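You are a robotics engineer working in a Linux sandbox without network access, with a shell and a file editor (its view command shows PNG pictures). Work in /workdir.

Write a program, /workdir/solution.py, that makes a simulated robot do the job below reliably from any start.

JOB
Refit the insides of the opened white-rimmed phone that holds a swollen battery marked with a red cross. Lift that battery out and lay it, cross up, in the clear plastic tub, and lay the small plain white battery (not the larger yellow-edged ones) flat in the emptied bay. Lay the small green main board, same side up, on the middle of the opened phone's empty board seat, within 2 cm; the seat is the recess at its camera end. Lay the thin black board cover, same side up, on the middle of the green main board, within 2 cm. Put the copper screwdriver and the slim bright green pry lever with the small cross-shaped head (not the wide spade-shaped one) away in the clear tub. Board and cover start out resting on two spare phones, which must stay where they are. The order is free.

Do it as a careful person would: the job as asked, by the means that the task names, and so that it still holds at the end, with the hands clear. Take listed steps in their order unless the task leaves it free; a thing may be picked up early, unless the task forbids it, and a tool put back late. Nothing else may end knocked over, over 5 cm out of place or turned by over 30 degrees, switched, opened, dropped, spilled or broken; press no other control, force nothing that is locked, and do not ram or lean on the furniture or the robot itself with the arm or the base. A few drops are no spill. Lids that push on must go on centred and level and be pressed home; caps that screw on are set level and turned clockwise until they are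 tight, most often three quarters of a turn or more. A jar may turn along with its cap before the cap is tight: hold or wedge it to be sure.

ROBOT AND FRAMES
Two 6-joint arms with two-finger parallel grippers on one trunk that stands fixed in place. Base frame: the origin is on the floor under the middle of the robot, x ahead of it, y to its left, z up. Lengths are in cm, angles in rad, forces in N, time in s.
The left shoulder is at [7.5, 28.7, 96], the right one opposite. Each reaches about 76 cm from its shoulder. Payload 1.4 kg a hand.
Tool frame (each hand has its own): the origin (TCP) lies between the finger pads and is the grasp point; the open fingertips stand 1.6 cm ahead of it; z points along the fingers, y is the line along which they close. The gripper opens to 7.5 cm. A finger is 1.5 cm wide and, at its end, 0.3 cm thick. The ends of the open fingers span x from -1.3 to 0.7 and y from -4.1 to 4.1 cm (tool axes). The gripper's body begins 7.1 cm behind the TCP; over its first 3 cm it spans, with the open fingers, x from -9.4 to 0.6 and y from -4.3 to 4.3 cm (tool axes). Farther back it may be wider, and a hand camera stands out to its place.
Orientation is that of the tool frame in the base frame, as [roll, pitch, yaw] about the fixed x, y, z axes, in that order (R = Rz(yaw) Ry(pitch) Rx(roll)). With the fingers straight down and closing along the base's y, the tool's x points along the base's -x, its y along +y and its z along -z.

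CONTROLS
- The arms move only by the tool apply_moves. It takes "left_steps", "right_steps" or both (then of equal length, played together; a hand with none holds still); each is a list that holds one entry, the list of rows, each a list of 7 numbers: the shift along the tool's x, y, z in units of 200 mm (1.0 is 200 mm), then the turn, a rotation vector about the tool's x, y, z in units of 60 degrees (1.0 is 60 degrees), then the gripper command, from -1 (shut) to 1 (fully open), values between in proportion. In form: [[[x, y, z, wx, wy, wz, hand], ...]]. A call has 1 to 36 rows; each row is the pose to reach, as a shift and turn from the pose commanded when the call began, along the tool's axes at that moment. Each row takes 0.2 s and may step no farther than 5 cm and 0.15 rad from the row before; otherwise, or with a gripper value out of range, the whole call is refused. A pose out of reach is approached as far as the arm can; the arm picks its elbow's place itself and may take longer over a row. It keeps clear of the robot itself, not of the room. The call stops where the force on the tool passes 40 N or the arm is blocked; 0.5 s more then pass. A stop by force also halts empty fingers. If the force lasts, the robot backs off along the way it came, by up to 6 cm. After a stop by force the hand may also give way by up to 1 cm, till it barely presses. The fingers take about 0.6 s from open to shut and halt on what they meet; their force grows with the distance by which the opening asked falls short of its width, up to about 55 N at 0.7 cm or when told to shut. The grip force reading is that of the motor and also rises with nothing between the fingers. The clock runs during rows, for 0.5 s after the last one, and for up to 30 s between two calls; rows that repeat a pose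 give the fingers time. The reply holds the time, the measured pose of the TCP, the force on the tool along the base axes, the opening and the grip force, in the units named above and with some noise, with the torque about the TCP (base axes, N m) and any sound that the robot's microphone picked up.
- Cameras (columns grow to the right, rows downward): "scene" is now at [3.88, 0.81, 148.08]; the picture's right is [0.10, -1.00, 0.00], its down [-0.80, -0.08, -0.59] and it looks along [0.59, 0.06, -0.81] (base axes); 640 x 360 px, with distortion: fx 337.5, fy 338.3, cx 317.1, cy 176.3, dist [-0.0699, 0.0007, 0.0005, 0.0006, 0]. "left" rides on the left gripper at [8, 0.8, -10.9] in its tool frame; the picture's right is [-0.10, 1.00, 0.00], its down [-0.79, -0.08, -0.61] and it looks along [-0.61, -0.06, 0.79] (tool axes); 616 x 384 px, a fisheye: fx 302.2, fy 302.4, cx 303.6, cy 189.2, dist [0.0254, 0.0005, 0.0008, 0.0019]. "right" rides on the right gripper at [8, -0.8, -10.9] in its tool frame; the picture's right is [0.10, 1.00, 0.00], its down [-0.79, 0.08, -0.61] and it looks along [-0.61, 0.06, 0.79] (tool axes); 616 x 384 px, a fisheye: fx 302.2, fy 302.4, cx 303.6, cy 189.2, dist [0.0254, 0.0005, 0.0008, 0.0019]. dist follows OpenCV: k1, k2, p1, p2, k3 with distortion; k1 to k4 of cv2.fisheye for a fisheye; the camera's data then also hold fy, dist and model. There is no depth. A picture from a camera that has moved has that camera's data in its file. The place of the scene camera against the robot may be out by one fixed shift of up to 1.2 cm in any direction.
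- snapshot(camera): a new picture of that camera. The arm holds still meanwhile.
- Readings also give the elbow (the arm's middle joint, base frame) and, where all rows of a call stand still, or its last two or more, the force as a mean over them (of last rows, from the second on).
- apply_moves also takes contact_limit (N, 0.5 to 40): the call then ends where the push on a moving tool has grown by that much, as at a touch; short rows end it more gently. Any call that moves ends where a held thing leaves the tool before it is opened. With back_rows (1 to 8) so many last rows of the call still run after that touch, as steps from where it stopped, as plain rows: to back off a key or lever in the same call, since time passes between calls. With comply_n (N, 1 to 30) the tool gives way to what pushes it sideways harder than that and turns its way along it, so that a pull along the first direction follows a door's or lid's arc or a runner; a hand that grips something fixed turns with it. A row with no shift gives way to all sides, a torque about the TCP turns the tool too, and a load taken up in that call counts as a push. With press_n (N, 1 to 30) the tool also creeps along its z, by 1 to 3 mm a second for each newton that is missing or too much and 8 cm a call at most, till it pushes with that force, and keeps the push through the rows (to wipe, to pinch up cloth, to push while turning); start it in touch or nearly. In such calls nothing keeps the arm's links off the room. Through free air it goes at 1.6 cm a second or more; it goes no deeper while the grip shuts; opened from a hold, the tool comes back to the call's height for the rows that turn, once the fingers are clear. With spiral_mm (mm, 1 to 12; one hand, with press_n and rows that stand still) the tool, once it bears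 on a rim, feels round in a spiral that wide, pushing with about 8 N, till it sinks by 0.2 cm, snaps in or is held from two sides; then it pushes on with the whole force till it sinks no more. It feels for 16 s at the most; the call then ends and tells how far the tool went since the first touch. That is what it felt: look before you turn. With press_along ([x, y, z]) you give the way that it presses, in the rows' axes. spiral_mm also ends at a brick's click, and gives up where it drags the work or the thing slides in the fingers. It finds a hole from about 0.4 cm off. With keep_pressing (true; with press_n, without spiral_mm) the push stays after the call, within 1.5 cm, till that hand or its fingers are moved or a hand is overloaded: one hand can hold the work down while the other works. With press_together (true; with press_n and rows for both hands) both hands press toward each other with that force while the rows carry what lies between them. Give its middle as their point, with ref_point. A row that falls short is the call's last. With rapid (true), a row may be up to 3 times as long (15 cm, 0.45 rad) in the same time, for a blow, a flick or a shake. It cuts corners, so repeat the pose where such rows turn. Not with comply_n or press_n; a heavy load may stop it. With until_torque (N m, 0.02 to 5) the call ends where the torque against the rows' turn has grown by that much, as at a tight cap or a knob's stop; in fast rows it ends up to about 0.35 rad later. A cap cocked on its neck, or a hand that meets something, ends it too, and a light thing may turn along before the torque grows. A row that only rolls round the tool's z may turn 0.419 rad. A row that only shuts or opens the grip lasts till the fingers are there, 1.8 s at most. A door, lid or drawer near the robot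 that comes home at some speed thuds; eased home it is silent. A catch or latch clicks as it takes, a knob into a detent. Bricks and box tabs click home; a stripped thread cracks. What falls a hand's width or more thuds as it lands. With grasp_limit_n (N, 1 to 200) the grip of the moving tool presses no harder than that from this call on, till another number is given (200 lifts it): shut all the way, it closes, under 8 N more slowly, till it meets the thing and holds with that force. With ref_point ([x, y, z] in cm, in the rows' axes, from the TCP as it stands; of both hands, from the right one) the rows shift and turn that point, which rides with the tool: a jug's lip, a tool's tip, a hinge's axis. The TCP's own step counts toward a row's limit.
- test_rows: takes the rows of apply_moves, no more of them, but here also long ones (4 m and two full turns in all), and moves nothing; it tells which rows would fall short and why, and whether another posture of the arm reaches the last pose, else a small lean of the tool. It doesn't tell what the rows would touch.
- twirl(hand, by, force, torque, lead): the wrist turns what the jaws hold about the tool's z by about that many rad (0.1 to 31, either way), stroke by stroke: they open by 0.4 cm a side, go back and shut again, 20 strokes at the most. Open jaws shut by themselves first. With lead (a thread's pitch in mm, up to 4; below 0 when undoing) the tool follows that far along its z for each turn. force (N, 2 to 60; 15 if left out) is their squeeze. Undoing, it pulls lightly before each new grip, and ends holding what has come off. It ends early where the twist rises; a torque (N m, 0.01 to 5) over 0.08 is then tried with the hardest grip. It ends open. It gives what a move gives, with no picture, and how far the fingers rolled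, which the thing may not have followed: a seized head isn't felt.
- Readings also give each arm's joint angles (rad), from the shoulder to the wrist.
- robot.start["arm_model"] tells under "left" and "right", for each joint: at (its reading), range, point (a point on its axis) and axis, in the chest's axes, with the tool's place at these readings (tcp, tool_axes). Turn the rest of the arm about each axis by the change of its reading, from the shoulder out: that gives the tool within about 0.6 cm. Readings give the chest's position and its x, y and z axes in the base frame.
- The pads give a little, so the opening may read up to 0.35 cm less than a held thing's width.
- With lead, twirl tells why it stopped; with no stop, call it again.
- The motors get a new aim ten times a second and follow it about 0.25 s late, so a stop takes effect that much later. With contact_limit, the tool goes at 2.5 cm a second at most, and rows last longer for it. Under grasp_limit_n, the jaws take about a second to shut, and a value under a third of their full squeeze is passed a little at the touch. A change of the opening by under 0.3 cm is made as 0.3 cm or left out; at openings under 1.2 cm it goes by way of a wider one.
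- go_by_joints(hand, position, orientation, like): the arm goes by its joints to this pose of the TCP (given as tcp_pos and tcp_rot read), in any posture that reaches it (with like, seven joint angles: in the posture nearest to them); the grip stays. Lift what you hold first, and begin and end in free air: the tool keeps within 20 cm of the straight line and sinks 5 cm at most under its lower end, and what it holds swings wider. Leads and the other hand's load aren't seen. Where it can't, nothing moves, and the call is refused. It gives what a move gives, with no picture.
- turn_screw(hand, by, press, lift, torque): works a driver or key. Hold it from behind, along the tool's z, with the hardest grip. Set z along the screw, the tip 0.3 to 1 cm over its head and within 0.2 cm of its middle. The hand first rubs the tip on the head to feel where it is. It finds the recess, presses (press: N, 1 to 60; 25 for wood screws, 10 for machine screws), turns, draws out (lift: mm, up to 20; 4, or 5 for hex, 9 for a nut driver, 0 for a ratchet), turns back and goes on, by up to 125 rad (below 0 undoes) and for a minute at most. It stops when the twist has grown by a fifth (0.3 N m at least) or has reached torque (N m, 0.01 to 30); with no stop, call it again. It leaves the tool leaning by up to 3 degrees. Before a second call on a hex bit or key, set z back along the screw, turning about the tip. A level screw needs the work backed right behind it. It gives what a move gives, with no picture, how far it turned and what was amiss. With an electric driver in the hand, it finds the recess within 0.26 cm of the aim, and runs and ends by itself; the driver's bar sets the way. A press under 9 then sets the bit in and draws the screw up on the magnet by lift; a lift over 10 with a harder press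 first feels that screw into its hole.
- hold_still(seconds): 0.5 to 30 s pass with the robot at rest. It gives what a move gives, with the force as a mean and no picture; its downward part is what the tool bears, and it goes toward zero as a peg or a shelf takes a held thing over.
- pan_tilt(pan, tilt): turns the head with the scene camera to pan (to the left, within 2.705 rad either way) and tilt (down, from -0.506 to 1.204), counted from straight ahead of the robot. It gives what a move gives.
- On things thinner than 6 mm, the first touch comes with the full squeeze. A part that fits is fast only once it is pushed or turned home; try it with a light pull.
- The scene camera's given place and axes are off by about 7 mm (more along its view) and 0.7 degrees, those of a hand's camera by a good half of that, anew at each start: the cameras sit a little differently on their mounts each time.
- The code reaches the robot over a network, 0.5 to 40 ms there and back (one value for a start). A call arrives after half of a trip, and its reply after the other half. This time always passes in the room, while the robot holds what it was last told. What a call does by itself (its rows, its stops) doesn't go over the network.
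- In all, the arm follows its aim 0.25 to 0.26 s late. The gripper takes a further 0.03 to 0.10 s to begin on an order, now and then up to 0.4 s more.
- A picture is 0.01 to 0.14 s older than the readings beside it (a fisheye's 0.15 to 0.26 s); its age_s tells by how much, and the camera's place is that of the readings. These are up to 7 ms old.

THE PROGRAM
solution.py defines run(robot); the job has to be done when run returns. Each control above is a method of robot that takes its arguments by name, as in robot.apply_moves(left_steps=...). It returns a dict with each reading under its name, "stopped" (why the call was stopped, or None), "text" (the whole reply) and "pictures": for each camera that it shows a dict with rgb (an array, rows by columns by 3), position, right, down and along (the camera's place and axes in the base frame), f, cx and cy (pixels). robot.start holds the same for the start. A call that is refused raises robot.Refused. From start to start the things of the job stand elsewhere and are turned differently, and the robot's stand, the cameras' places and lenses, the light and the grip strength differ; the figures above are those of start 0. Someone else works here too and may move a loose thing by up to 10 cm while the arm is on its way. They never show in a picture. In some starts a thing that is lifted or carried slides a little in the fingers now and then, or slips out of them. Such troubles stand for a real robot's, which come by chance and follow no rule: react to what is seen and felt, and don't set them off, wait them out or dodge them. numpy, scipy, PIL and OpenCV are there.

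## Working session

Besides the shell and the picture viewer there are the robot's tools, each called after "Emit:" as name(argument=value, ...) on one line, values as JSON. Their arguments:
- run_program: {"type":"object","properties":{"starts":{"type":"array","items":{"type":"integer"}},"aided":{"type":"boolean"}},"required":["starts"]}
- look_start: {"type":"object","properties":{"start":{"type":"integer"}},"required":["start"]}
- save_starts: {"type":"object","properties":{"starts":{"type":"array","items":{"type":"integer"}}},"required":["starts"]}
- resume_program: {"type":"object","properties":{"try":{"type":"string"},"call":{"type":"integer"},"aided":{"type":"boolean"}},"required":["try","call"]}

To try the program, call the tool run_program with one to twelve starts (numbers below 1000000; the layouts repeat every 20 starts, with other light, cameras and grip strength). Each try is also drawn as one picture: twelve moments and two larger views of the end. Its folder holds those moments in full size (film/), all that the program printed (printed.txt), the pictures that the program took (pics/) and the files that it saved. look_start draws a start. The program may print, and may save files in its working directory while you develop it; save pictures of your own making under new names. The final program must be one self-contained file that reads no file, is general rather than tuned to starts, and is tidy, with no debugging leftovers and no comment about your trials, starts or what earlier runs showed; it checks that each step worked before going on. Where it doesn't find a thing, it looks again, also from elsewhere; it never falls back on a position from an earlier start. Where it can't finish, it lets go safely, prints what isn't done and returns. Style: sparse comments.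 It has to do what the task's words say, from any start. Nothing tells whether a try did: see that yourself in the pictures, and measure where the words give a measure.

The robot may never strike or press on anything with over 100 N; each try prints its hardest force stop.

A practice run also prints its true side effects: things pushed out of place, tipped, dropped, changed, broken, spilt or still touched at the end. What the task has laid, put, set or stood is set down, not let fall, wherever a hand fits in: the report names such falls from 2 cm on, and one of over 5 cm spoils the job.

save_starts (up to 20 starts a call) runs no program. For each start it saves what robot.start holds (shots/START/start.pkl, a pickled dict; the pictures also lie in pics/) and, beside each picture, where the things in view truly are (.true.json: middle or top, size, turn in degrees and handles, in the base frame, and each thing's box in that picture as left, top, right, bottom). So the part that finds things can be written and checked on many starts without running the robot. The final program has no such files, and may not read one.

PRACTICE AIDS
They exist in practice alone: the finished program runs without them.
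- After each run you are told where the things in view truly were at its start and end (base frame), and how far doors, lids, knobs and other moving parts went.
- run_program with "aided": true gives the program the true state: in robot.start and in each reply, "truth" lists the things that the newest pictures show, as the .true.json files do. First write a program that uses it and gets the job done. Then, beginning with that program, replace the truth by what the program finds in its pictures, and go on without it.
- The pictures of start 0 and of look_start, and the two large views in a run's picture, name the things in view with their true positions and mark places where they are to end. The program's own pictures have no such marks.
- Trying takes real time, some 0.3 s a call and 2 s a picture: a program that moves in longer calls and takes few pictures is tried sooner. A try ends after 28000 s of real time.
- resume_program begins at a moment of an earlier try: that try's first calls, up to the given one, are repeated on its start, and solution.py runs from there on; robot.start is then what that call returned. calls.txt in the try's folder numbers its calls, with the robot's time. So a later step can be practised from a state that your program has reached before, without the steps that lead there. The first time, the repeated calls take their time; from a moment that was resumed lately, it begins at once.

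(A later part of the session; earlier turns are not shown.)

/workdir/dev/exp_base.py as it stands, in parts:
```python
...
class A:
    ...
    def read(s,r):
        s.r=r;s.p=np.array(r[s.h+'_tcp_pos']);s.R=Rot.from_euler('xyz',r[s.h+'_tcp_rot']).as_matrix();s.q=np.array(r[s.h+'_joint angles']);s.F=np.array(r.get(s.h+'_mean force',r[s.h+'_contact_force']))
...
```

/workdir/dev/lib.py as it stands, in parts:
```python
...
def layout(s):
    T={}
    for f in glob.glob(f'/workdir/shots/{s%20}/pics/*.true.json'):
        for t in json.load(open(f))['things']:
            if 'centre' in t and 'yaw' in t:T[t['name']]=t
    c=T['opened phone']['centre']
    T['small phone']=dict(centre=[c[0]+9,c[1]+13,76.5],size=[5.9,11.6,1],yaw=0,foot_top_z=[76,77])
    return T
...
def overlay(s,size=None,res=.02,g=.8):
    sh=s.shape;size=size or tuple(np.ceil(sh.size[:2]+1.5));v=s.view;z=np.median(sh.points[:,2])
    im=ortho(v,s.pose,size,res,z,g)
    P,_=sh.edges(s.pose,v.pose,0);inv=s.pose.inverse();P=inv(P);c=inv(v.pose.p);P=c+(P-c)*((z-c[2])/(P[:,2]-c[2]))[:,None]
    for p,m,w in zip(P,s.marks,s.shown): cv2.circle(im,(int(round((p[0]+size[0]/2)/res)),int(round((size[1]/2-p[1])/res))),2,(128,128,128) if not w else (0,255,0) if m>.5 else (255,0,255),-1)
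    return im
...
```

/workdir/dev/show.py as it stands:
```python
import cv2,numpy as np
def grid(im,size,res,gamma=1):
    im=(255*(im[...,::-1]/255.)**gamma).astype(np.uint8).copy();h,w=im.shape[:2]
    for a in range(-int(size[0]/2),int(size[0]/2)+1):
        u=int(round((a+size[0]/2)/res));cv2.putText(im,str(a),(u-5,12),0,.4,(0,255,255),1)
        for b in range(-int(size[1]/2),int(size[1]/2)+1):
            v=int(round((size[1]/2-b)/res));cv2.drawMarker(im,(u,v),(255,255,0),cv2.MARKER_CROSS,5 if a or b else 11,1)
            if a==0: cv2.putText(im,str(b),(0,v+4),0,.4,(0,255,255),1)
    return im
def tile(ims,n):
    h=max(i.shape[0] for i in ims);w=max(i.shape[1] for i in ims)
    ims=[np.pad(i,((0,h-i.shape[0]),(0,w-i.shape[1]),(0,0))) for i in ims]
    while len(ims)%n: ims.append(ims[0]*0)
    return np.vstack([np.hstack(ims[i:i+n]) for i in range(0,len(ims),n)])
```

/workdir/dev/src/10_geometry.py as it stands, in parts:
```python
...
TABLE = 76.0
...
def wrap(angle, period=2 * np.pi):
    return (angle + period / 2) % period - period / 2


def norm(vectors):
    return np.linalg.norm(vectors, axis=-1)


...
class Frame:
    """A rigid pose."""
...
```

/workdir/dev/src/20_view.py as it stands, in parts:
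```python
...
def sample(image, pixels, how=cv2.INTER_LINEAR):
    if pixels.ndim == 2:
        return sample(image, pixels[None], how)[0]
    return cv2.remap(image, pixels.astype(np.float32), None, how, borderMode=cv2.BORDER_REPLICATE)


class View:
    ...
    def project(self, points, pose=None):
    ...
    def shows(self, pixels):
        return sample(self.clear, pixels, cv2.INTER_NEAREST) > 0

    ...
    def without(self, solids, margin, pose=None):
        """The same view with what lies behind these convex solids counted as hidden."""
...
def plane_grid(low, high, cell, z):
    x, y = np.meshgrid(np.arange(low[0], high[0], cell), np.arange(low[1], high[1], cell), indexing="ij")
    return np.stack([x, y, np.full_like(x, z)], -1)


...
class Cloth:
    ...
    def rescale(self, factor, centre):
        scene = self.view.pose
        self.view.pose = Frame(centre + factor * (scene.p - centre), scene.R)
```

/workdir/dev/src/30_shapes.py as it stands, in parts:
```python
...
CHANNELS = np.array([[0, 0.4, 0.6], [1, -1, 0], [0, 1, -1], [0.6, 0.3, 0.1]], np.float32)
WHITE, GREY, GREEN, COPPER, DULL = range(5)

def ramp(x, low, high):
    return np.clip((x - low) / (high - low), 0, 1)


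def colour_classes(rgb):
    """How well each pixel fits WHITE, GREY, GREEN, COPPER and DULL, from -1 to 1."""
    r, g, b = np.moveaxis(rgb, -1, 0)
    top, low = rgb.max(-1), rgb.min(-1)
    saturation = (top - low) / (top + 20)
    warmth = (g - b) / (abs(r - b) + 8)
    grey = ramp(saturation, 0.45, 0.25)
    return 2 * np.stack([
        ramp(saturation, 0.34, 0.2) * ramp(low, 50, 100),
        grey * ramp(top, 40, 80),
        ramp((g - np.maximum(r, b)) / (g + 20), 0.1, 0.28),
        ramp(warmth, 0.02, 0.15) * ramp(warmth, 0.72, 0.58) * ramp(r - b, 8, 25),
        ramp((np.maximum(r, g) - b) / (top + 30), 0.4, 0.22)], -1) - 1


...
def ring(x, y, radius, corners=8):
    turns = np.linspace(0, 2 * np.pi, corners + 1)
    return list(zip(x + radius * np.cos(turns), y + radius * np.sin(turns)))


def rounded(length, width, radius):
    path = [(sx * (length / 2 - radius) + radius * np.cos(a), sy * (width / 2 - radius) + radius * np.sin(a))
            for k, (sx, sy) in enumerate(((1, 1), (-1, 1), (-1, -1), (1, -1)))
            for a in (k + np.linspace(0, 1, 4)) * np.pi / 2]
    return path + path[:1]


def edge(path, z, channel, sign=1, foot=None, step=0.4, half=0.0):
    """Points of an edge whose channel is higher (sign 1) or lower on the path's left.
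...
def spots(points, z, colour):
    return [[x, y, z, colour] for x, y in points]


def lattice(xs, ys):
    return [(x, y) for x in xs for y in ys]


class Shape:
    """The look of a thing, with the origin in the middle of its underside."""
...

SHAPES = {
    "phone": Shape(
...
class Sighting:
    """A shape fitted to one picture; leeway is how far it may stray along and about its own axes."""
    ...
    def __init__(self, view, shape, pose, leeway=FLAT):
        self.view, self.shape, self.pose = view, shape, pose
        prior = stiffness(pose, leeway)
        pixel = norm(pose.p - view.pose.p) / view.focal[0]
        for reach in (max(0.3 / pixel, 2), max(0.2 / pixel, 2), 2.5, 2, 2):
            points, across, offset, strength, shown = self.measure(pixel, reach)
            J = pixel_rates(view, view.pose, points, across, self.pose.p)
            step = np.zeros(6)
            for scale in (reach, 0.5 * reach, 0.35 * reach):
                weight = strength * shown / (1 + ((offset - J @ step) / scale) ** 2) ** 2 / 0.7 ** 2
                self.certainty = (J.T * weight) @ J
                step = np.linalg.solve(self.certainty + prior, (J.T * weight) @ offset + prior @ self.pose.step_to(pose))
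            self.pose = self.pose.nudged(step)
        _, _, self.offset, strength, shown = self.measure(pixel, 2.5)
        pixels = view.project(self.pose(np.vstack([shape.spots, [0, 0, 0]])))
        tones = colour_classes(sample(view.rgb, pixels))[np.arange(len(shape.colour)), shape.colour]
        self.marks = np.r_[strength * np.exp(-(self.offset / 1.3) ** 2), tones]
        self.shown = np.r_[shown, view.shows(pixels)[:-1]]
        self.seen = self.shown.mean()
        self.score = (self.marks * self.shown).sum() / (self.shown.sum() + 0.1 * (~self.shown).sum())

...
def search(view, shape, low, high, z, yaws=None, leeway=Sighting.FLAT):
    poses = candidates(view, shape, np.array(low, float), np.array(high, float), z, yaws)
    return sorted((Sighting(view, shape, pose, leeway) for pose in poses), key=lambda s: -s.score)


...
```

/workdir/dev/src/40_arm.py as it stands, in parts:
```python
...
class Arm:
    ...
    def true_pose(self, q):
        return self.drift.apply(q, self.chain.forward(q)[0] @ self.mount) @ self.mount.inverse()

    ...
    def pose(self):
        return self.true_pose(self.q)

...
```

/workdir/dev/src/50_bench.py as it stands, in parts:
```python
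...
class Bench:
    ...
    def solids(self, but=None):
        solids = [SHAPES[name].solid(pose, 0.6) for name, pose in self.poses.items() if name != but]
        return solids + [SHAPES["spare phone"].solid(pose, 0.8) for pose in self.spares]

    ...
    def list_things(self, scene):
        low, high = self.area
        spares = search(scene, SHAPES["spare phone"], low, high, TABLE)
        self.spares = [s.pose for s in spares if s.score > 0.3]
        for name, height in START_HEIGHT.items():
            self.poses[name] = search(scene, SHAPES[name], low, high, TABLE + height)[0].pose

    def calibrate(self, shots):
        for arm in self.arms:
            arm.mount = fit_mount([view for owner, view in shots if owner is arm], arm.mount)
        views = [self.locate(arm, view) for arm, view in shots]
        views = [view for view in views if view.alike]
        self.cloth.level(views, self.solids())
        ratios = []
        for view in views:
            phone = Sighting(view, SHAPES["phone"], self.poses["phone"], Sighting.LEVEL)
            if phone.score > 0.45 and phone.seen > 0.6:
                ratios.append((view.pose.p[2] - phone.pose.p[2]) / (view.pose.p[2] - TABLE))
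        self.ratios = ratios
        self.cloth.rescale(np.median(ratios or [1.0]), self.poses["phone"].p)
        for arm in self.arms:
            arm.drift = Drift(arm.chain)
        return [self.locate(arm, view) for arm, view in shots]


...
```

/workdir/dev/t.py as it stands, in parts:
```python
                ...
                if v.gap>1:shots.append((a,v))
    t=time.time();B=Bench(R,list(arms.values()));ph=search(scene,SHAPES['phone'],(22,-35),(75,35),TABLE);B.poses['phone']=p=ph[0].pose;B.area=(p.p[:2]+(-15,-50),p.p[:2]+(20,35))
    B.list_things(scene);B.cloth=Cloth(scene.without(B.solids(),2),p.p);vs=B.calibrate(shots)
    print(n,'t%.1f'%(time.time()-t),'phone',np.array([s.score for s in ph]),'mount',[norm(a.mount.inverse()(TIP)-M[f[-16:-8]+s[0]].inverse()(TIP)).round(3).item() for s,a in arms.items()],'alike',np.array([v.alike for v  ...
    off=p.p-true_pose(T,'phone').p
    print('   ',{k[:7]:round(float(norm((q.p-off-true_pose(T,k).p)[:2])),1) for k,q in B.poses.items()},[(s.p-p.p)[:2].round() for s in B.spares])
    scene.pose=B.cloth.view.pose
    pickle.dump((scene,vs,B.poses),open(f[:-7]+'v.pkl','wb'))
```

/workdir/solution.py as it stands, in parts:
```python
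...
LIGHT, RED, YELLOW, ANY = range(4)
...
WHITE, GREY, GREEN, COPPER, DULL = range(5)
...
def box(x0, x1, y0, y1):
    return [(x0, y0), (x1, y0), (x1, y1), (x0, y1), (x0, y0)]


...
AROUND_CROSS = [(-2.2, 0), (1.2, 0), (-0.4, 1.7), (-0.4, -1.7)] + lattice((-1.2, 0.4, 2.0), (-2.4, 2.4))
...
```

View /workdir/pics/a.png

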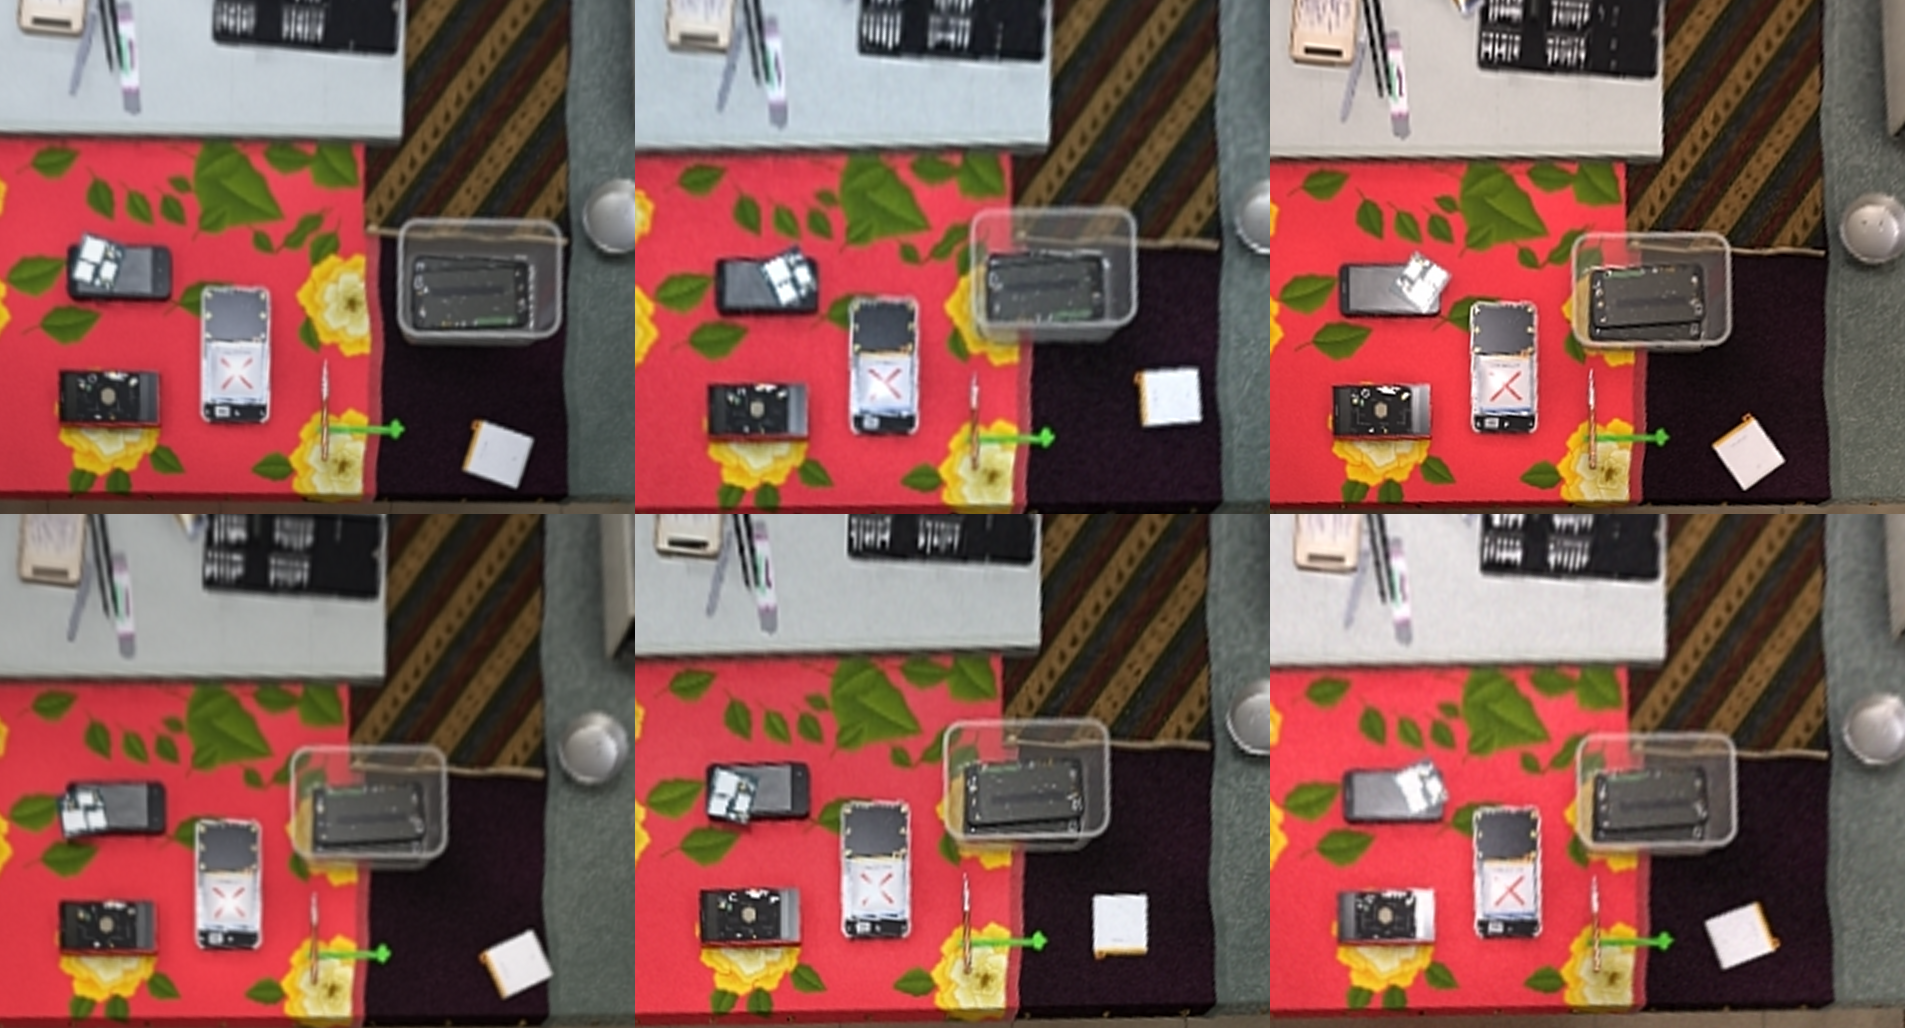

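```bash
cd /workdir/dev; cat > ed.py <<'E'
class Ed:
    def __init__(s,p):
        import glob;s.p=glob.glob('/workdir/dev/src/'+p+'*')[0];s.s=open(s.p).read()
    def __call__(s,a,b):
        assert s.s.count(a)==1,(a,s.s.count(a));s.s=s.s.replace(a,b);open(s.p,'w').write(s.s)
    def between(s,a,b,new):
        assert s.s.count(a)==1,(a,s.s.count(a));i=s.s.index(a);j=s.s.index(b,i+len(a)) if b else len(s.s);s.s=s.s[:i]+new+s.s[j:];open(s.p,'w').write(s.s)
E
python - <<'E'
from ed import Ed
e=Ed('30')
e.between('SHAPES = {','    "tub"','''PHONE_RIM = edge(rounded(14.8, 7.5, 1.05), 0.72, LIGHT, foot=0.15, step=0.6)
EMPTY_SEAT = spots(lattice((2.6, 3.8, 5, 6.2), (-2, 0, 2)), 0.5, DULL)
BAY = Frame((-1.9, -0.1, 0.35))
SEAT = Frame((4.4, 0, 0.5))

SHAPES = {
    "loaded phone": Shape(
        (14.8, 7.5, 1.2),
        PHONE_RIM + edge([(-4.8, 2.7), (-4.8, -2.9)], 0.8, LIGHT) + edge([(1.2, -2.9), (1.2, 2.7)], 0.8, LIGHT),
        EMPTY_SEAT + spots(lattice((2.6, 3.8, 5, 6.2), (-2, 0, 2)) + lattice((-6.3,), (-2, -1, 0)), 0.5, DARK)
        + 2 * spots(AROUND_CROSS + BAY.p[:2], 1.0, WHITE)),
    "phone": Shape(
        (14.8, 7.5, 0.75),
        PHONE_RIM
        + edge([(1.8, -3.53), (6.4, -3.53)], 0.7, LIGHT, -1)
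        + edge([(6.4, 3.53), (1.8, 3.53)], 0.7, LIGHT, -1)
        + edge([(7.18, -2.7), (7.18, 2.7)], 0.7, LIGHT, -1, step=0.6)
        + edge([(-7.18, 2.7), (-7.18, -2.7)], 0.7, LIGHT, -1, step=0.6)
        + edge(box(-6.88, -5.8, 0.72, 2.24), 0.68, LIGHT)
        + [row for x, y in lattice((2.05, 4.35, 6.65), (-3.1, 3.1)) for row in edge(ring(x, y, 0.3, 5), 0.6, YELLOW)],
        EMPTY_SEAT),
''')
e("WHITE, GREY, GREEN, COPPER, DULL = range(5)","WHITE, GREY, GREEN, COPPER, DULL, DARK = range(6)")
e('fits WHITE, GREY, GREEN, COPPER and DULL,','fits WHITE, GREY, GREEN, COPPER, DULL and DARK,')
e("0.4, 0.22)], -1) - 1","0.4, 0.22),\n        ramp(top, 150, 90)], -1) - 1")
e=Ed('50')
e.between("        spares = search","        for name, height",'''        spares = search(scene.without(self.solids(), 2), SHAPES["spare phone"], low, high, TABLE)
        self.spares = [s.pose for s in spares if s.score > 0.3]
''')
e.between("        ratios = []","        for arm in self.arms:\n            arm.drift",'''        ratios, weights = [1.0], [0.012 ** -2]
        phone = self.poses["phone"]
        for view in views:
            found = search(view, SHAPES["phone"], phone.p[:2] - 1.5, phone.p[:2] + 1.5, TABLE,
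                           phone.yaw + np.array([-0.06, 0.06]), Sighting.LEVEL)[0]
            found = Sighting(view, found.shape, found.pose, Sighting.LEVEL)
            height = view.pose.p[2] - TABLE
            if found.score > 0.45 and found.seen > 0.5:
                ratios.append((view.pose.p[2] - found.pose.p[2]) / height)
                weights.append(1 / (found.doubt[2] ** 2 / height ** 2 + 0.002 ** 2))
        self.ratios = ratios, weights
        self.cloth.rescale(np.average(ratios, weights=weights), phone.p)
''')
e=Ed('30')
e("        _, _, self.offset, strength","        self.doubt = np.sqrt(np.diag(np.linalg.inv(self.certainty + prior)))\n        _, _, self.offset, strength")
E
sed -i "s/ph=search(scene,SHAPES\['phone'\]/ph=search(scene,SHAPES['loaded phone']/; s/'ratio',(np.array(B.ratios)-1)\*100/'ratio',(np.array(B.ratios[0][1:])-1)*100,100*np.array(B.ratios[1][1:])**-.5/; s/,'mount',.*'alike',np.array(\[v.alike for v in vs\])//" t.py
python - <<'E'
s=open('/workdir/dev/t.py').read()
i=s.index("    off=p.p");j=s.index("    scene.pose=")
s=s[:i]+'''    off=p.p-true_pose(T,'phone').p;o=[];t=time.time()
    for k in ['swollen battery']+list(START_HEIGHT):
        tr=true_pose(T,k);good=[];bad=[]
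        for v in [scene]+vs[::2]:
            S=search(v,SHAPES[k],*B.area,tr.p[2])
            good.append(max([s.score for s in S if norm((s.pose.p-off-tr.p)[:2])<1.5 and abs(wrap(s.pose.yaw-tr.yaw,SHAPES[k].period))<.3]+[0]))
            bad.append(max([s.score for s in S if norm((s.pose.p-off-tr.p)[:2])>3]+[0]))
        o.append(k[:7]+' '+' '.join('%02d/%02d'%(100*a,100*b) for a,b in zip(good,bad)))
    print('   ',' | '.join(o),'t%.0f'%(time.time()-t))
'''+s[j:]
open('/workdir/dev/t.py','w').write(s)
E
python t.py 0 > o0 & python t.py 1 > o1; wait; cat o0 o1
```

```text
20 t6.6 phone [0.74 0.61 0.59 0.52] ratio [-1.35 -2.61 -2.23 -1.62 -3.64 -1.64 -4.18] [0.35 0.3  0.3  0.39 0.34 0.39 0.45]
    swollen 33/37 67/00 62/00 54/40 68/00 | tub 71/46 00/42 00/47 57/39 71/40 | white b 77/00 00/65 00/60 83/58 00/64 | main bo 75/00 00/37 00/43 00/39 00/41 | board c 63/47 87/00 80/00 00/34 00/34 | screwdr 00/74 00/56 00/49 60/76 64/69 | pry lev 64/00 61/35 00/34 71/00 70/00 t40
23 t6.4 phone [0.68 0.59 0.58 0.53] ratio [-2.56  1.37  0.46 -2.   -3.53 -2.02 -4.88] [0.33 0.35 0.62 0.34 0.39 0.31 0.44]
    swollen 26/38 00/27 67/15 46/00 74/00 | tub 68/49 00/31 00/46 00/40 62/30 | white b 80/00 87/00 00/68 00/61 00/66 | main bo 74/51 00/36 62/00 00/40 00/42 | board c 65/48 75/00 73/00 00/37 00/32 | screwdr 00/83 63/65 00/35 54/87 55/60 | pry lev 37/00 70/00 00/00 75/00 79/00 t45
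29 t8.3 phone [0.69 0.62 0.62 0.59] ratio [-1.65 -1.94 -2.03 -2.73 -2.06 -1.84] [0.3  0.29 0.3  0.62 0.3  0.33]
    swollen 00/37 00/35 73/00 50/31 69/00 | tub 82/48 00/34 00/21 73/41 72/33 | white b 90/00 87/00 00/72 53/00 00/68 | main bo 72/00 00/39 72/39 00/41 00/39 | board c 68/00 83/00 80/00 63/34 65/34 | screwdr 00/83 65/45 00/38 67/79 64/69 | pry lev 00/02 74/00 00/13 67/00 71/00 t40
32 t6.6 phone [0.66 0.63 0.61 0.55] ratio [-0.34 -0.82 -0.58 -0.83 -1.   -0.31 -0.9   0.25] [0.28 0.28 0.42 0.33 0.27 0.28 0.28 0.3 ]
    swollen 00/36 79/00 75/00 41/00 82/00 | tub 92/50 00/27 00/38 75/41 73/42 | white b 85/00 00/76 00/66 00/54 00/66 | main bo 70/53 00/41 00/45 81/39 00/45 | board c 67/45 87/00 82/00 80/36 00/36 | screwdr 00/83 68/56 00/45 00/71 52/59 | pry lev 80/33 74/00 00/10 00/32 00/23 t41
34 t6.1 phone [0.76 0.52 0.46 0.43] ratio [ 0.52 -1.01 -1.17 -1.8  -0.94 -0.74 -1.48] [0.55 0.29 0.32 0.28 0.27 0.29 0.29]
    swollen 42/00 65/00 66/00 49/00 78/00 | tub 87/49 00/37 00/20 84/42 68/41 | white b 92/66 00/62 00/61 00/61 00/64 | main bo 75/00 76/34 00/44 78/00 00/39 | board c 64/43 87/00 81/00 75/36 00/33 | screwdr 00/81 00/44 00/50 00/74 56/60 | pry lev 60/00 72/00 00/20 56/00 40/00 t37
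36 t6.6 phone [0.75 0.62 0.55 0.53] ratio [0.61 0.27 0.24 0.24 0.4  0.29 0.77] [0.33 0.3  0.31 0.31 0.3  0.3  0.31]
    swollen 29/38 00/23 74/19 49/00 79/00 | tub 76/47 00/32 00/22 71/42 69/57 | white b 84/00 73/00 00/79 00/59 00/68 | main bo 71/51 69/00 00/39 00/37 00/41 | board c 75/47 84/00 81/00 00/37 00/30 | screwdr 00/86 74/67 00/41 46/72 54/59 | pry lev 83/35 74/00 00/08 79/00 65/00 t42
22 t5.7 phone [0.69 0.62 0.62 0.57] ratio [-0.55 -0.81 -0.49 -0.96 -1.17 -0.36 -0.31  0.64] [0.28 0.27 0.47 0.38 0.26 0.29 0.27 0.33]
    swollen 00/36 74/39 70/20 54/00 73/00 | tub 89/53 76/30 00/36 74/62 00/27 | white b 84/00 83/00 00/69 00/69 00/67 | main bo 70/47 71/39 00/38 80/00 00/37 | board c 71/44 85/00 83/00 74/31 00/28 | screwdr 00/85 67/43 00/40 00/78 55/67 | pry lev 75/26 79/00 00/14 00/07 00/20 t45
27 t7.7 phone [0.61 0.56 0.53 0.51] ratio [] []
    swollen 00/32 00/63 00/69 00/46 00/35 | tub 00/78 00/31 00/43 00/82 00/70 | white b 00/82 00/89 00/73 00/63 00/62 | main bo 00/49 00/42 00/39 00/36 00/43 | board c 00/42 00/35 00/32 00/40 00/37 | screwdr 00/84 00/64 00/61 00/61 00/65 | pry lev 00/77 00/77 00/10 00/67 00/31 t25
30 t6.3 phone [0.75 0.64 0.59 0.59] ratio [ 0.23  0.13  0.74 -0.14 -0.44 -0.02  0.03  0.65] [0.32 0.32 0.58 0.32 0.27 0.26 0.27 0.3 ]
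    swollen 00/36 69/38 67/00 46/00 77/00 | tub 89/56 00/28 00/44 76/45 00/29 | white b 87/00 89/00 00/68 00/61 00/71 | main bo 69/00 00/43 00/00 80/40 00/42 | board c 72/47 85/00 78/00 00/35 00/31 | screwdr 00/82 64/58 00/45 00/74 49/65 | pry lev 59/00 73/00 00/10 53/00 00/23 t45
33 t6.9 phone [0.78 0.63 0.6  0.53] ratio [1.39 0.49 3.42 1.84 0.28 1.11 1.25 1.33] [0.34 0.33 0.58 0.41 0.29 0.29 0.3  0.3 ]
    swollen 40/40 65/34 63/00 50/00 79/00 | tub 83/47 00/27 00/52 82/41 69/39 | white b 90/00 76/00 00/64 00/67 00/67 | main bo 65/43 00/42 00/30 81/35 00/43 | board c 68/41 78/00 71/00 71/36 00/30 | screwdr 00/82 77/65 00/41 00/74 00/87 | pry lev 65/10 70/00 00/30 00/30 00/00 t42
35 t6.0 phone [0.79 0.56 0.5  0.45] ratio [2.85 0.02 2.12 0.54 2.36] [0.3  0.34 0.31 0.44 0.42]
    swollen 31/36 68/39 68/00 50/00 69/00 | tub 58/42 00/32 00/25 81/51 73/36 | white b 84/00 86/00 00/77 00/59 00/69 | main bo 75/00 00/37 75/00 00/39 00/45 | board c 63/45 87/00 80/00 00/33 00/32 | screwdr 00/83 00/65 00/46 58/81 64/62 | pry lev 58/00 77/00 00/11 66/00 80/00 t38
39 t6.2 phone [0.8  0.6  0.57 0.48] ratio [ 0.85  0.47  1.71  0.46 -0.57  0.17  1.15  0.25] [0.3  0.3  0.56 0.3  0.3  0.29 0.33 0.27]
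    swollen 40/38 76/00 73/00 41/00 74/00 | tub 86/50 00/30 00/45 69/38 61/39 | white b 85/00 83/00 00/66 00/54 00/63 | main bo 60/44 00/46 00/41 82/38 77/40 | board c 74/45 87/00 84/00 60/33 00/30 | screwdr 00/87 00/51 00/58 00/80 00/83 | pry lev 81/33 75/00 00/20 00/05 00/00 t43
```

```bash
cd /workdir/dev; cat > t2.py <<'E'
from lib import *
ims=[];im2=[]
n=23
sc,vs,P=pickle.load(open(f'/workdir/runs/007_start{n}/v.pkl','rb'));phone=P['phone']
for v in vs:
    f=search(v, SHAPES["phone"], phone.p[:2] - 1.5, phone.p[:2] + 1.5, TABLE,phone.yaw + np.array([-0.06, 0.06]), Sighting.LEVEL)[0]
    print(f.pose.p,round(f.score,2),round(f.seen,2),v.pose.p)
    ims.append(overlay(f,res=.036))
g=plane_grid(phone.p[:2]+(-17,-45),phone.p[:2]+(28,32),.163,TABLE)[::-1,::-1]
for v in [sc]+vs[:7]:
    u=v.project(g);im2.append((np.clip(sample(v.rgb,u),0,255)*v.shows(u)[...,None])[...,::-1].astype(np.uint8))
cv2.imwrite('/workdir/pics/a.png',tile(ims+im2,4))
E
python t2.py
```

```text
[51.59  0.25 76.22] 0.59 0.85 [ 38.94  15.46 102.29]
[51.63  0.27 76.13] 0.56 1.0 [41.45 25.59 97.19]
[51.96 -0.24 75.68] 0.57 0.59 [44.63 21.69 99.15]
[51.55  0.34 76.16] 0.55 0.84 [41.3  25.84 93.18]
[51.57  0.16 76.68] 0.59 0.77 [ 33.81  -7.98 102.26]
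[51.63  0.3  76.02] 0.69 0.65 [40.17 -9.33 97.41]
[51.64  0.3  76.08] 0.58 0.74 [ 43.24 -15.02  99.1 ]
[51.68  0.42 75.88] 0.62 0.45 [41.23 -9.   92.89]
```

View /workdir/pics/a.png

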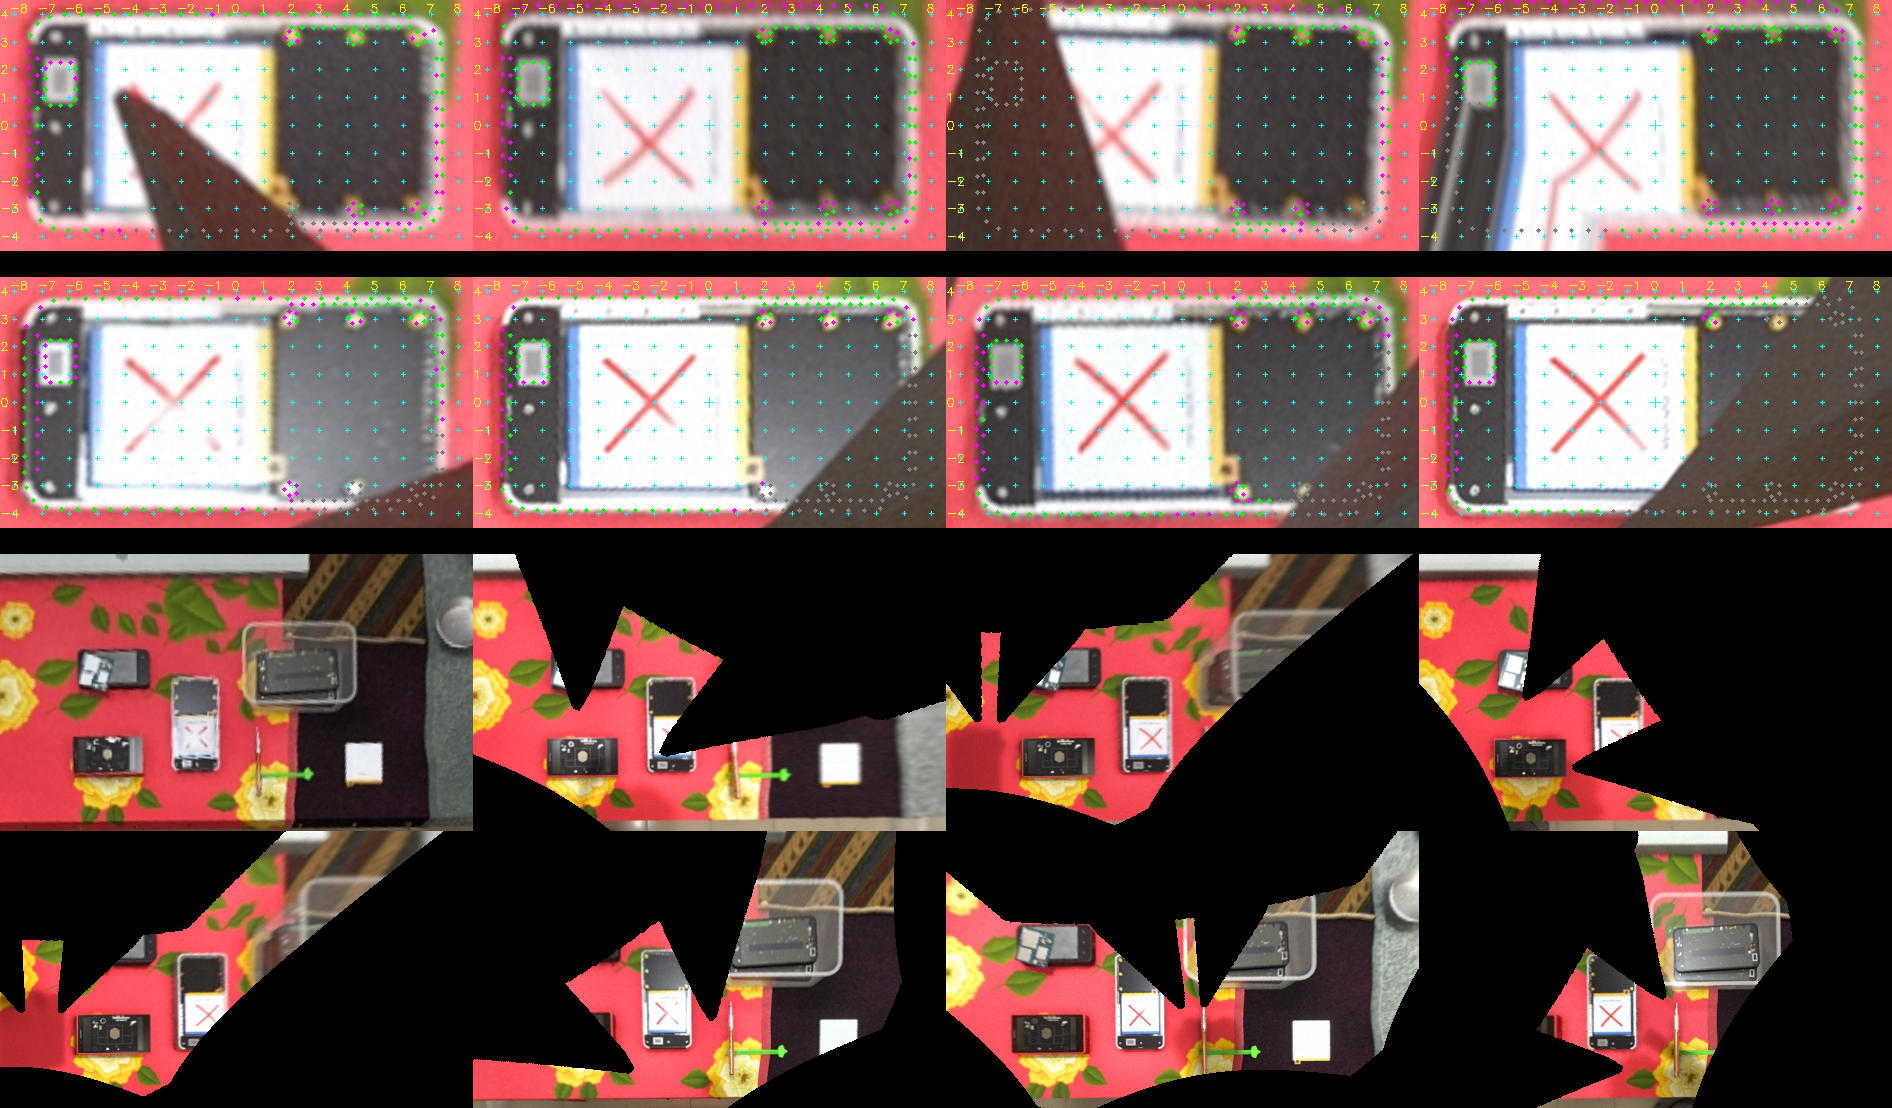

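```bash
cd /workdir/dev; cat > t2.py <<'E'
from lib import *
ims=[];im2=[];S=[]
for n in (0,1,6):
    vs=pickle.load(open(f'/workdir/runs/005_start{n}/vt.pkl','rb'));T=layout(n)
    if isinstance(vs,dict):vs=[vs.get(i) for i in range(31)]
    for i in (2,3,5,8):
        v=vs[i if len(vs)==31 else i-1]
        f=Sighting(v,SHAPES['phone'],true_pose(T,'phone'),Sighting.LEVEL);print(n,i,f.pose.p,round(f.score,2),f.seen.round(2));S.append(Sighting(v,SHAPES['phone'],true_pose(T,'phone')))
        if i==3:ims.append(overlay(f,res=.0185))
    for i in(10,11):
        v=vs[i if len(vs)==31 else i-1]
        f=Sighting(v,SHAPES['screwdriver'],true_pose(T,'screwdriver'),Sighting.FLAT);im2.append(overlay(f,size=(17,2.4),res=.0185))
        c=sample(v.rgb,v.project(f.pose([(x,y,.5) for x in(-4,0) for y in(-.25,0,.25)])));print(c.round().astype(int).tolist())
cv2.imwrite('/workdir/pics/a.png',tile(ims+[np.vstack(im2[1:5])],2))
E
python t2.py
```

```text
0 2 [56.06  0.03 76.  ] 0.78 0.82
0 3 [55.92  0.06 76.  ] 0.74 0.86
0 5 [55.83  0.03 76.06] 0.71 0.88
0 8 [55.9   0.05 76.  ] 0.72 0.85
[[123, 75, 43], [236, 198, 171], [117, 60, 31], [115, 44, 29], [102, 59, 37], [92, 44, 24]]
[[120, 72, 44], [250, 211, 181], [122, 59, 30], [106, 49, 30], [77, 41, 21], [103, 47, 26]]
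1 2 [41.03  5.05 76.07] 0.6 1.0
1 3 [41.05  5.04 76.02] 0.6 0.92
1 5 [41.07  4.99 75.96] 0.58 0.77
1 8 [41.08  5.01 75.96] 0.58 0.81
[[139, 90, 49], [216, 152, 114], [131, 67, 33], [118, 54, 33], [108, 63, 34], [115, 53, 31]]
[[147, 90, 51], [232, 180, 140], [143, 70, 35], [132, 58, 37], [107, 59, 37], [107, 46, 28]]
6 2 [51.02  0.05 76.04] 0.76 0.92
6 3 [51.02  0.01 76.01] 0.7 0.87
6 5 [50.99  0.03 76.02] 0.67 0.91
6 8 [50.97  0.04 76.03] 0.69 0.92
[[146, 81, 43], [234, 175, 134], [144, 65, 27], [121, 53, 31], [114, 59, 32], [125, 46, 27]]
[[168, 95, 54], [255, 215, 169], [159, 71, 31], [132, 62, 35], [117, 59, 31], [143, 55, 31]]
```

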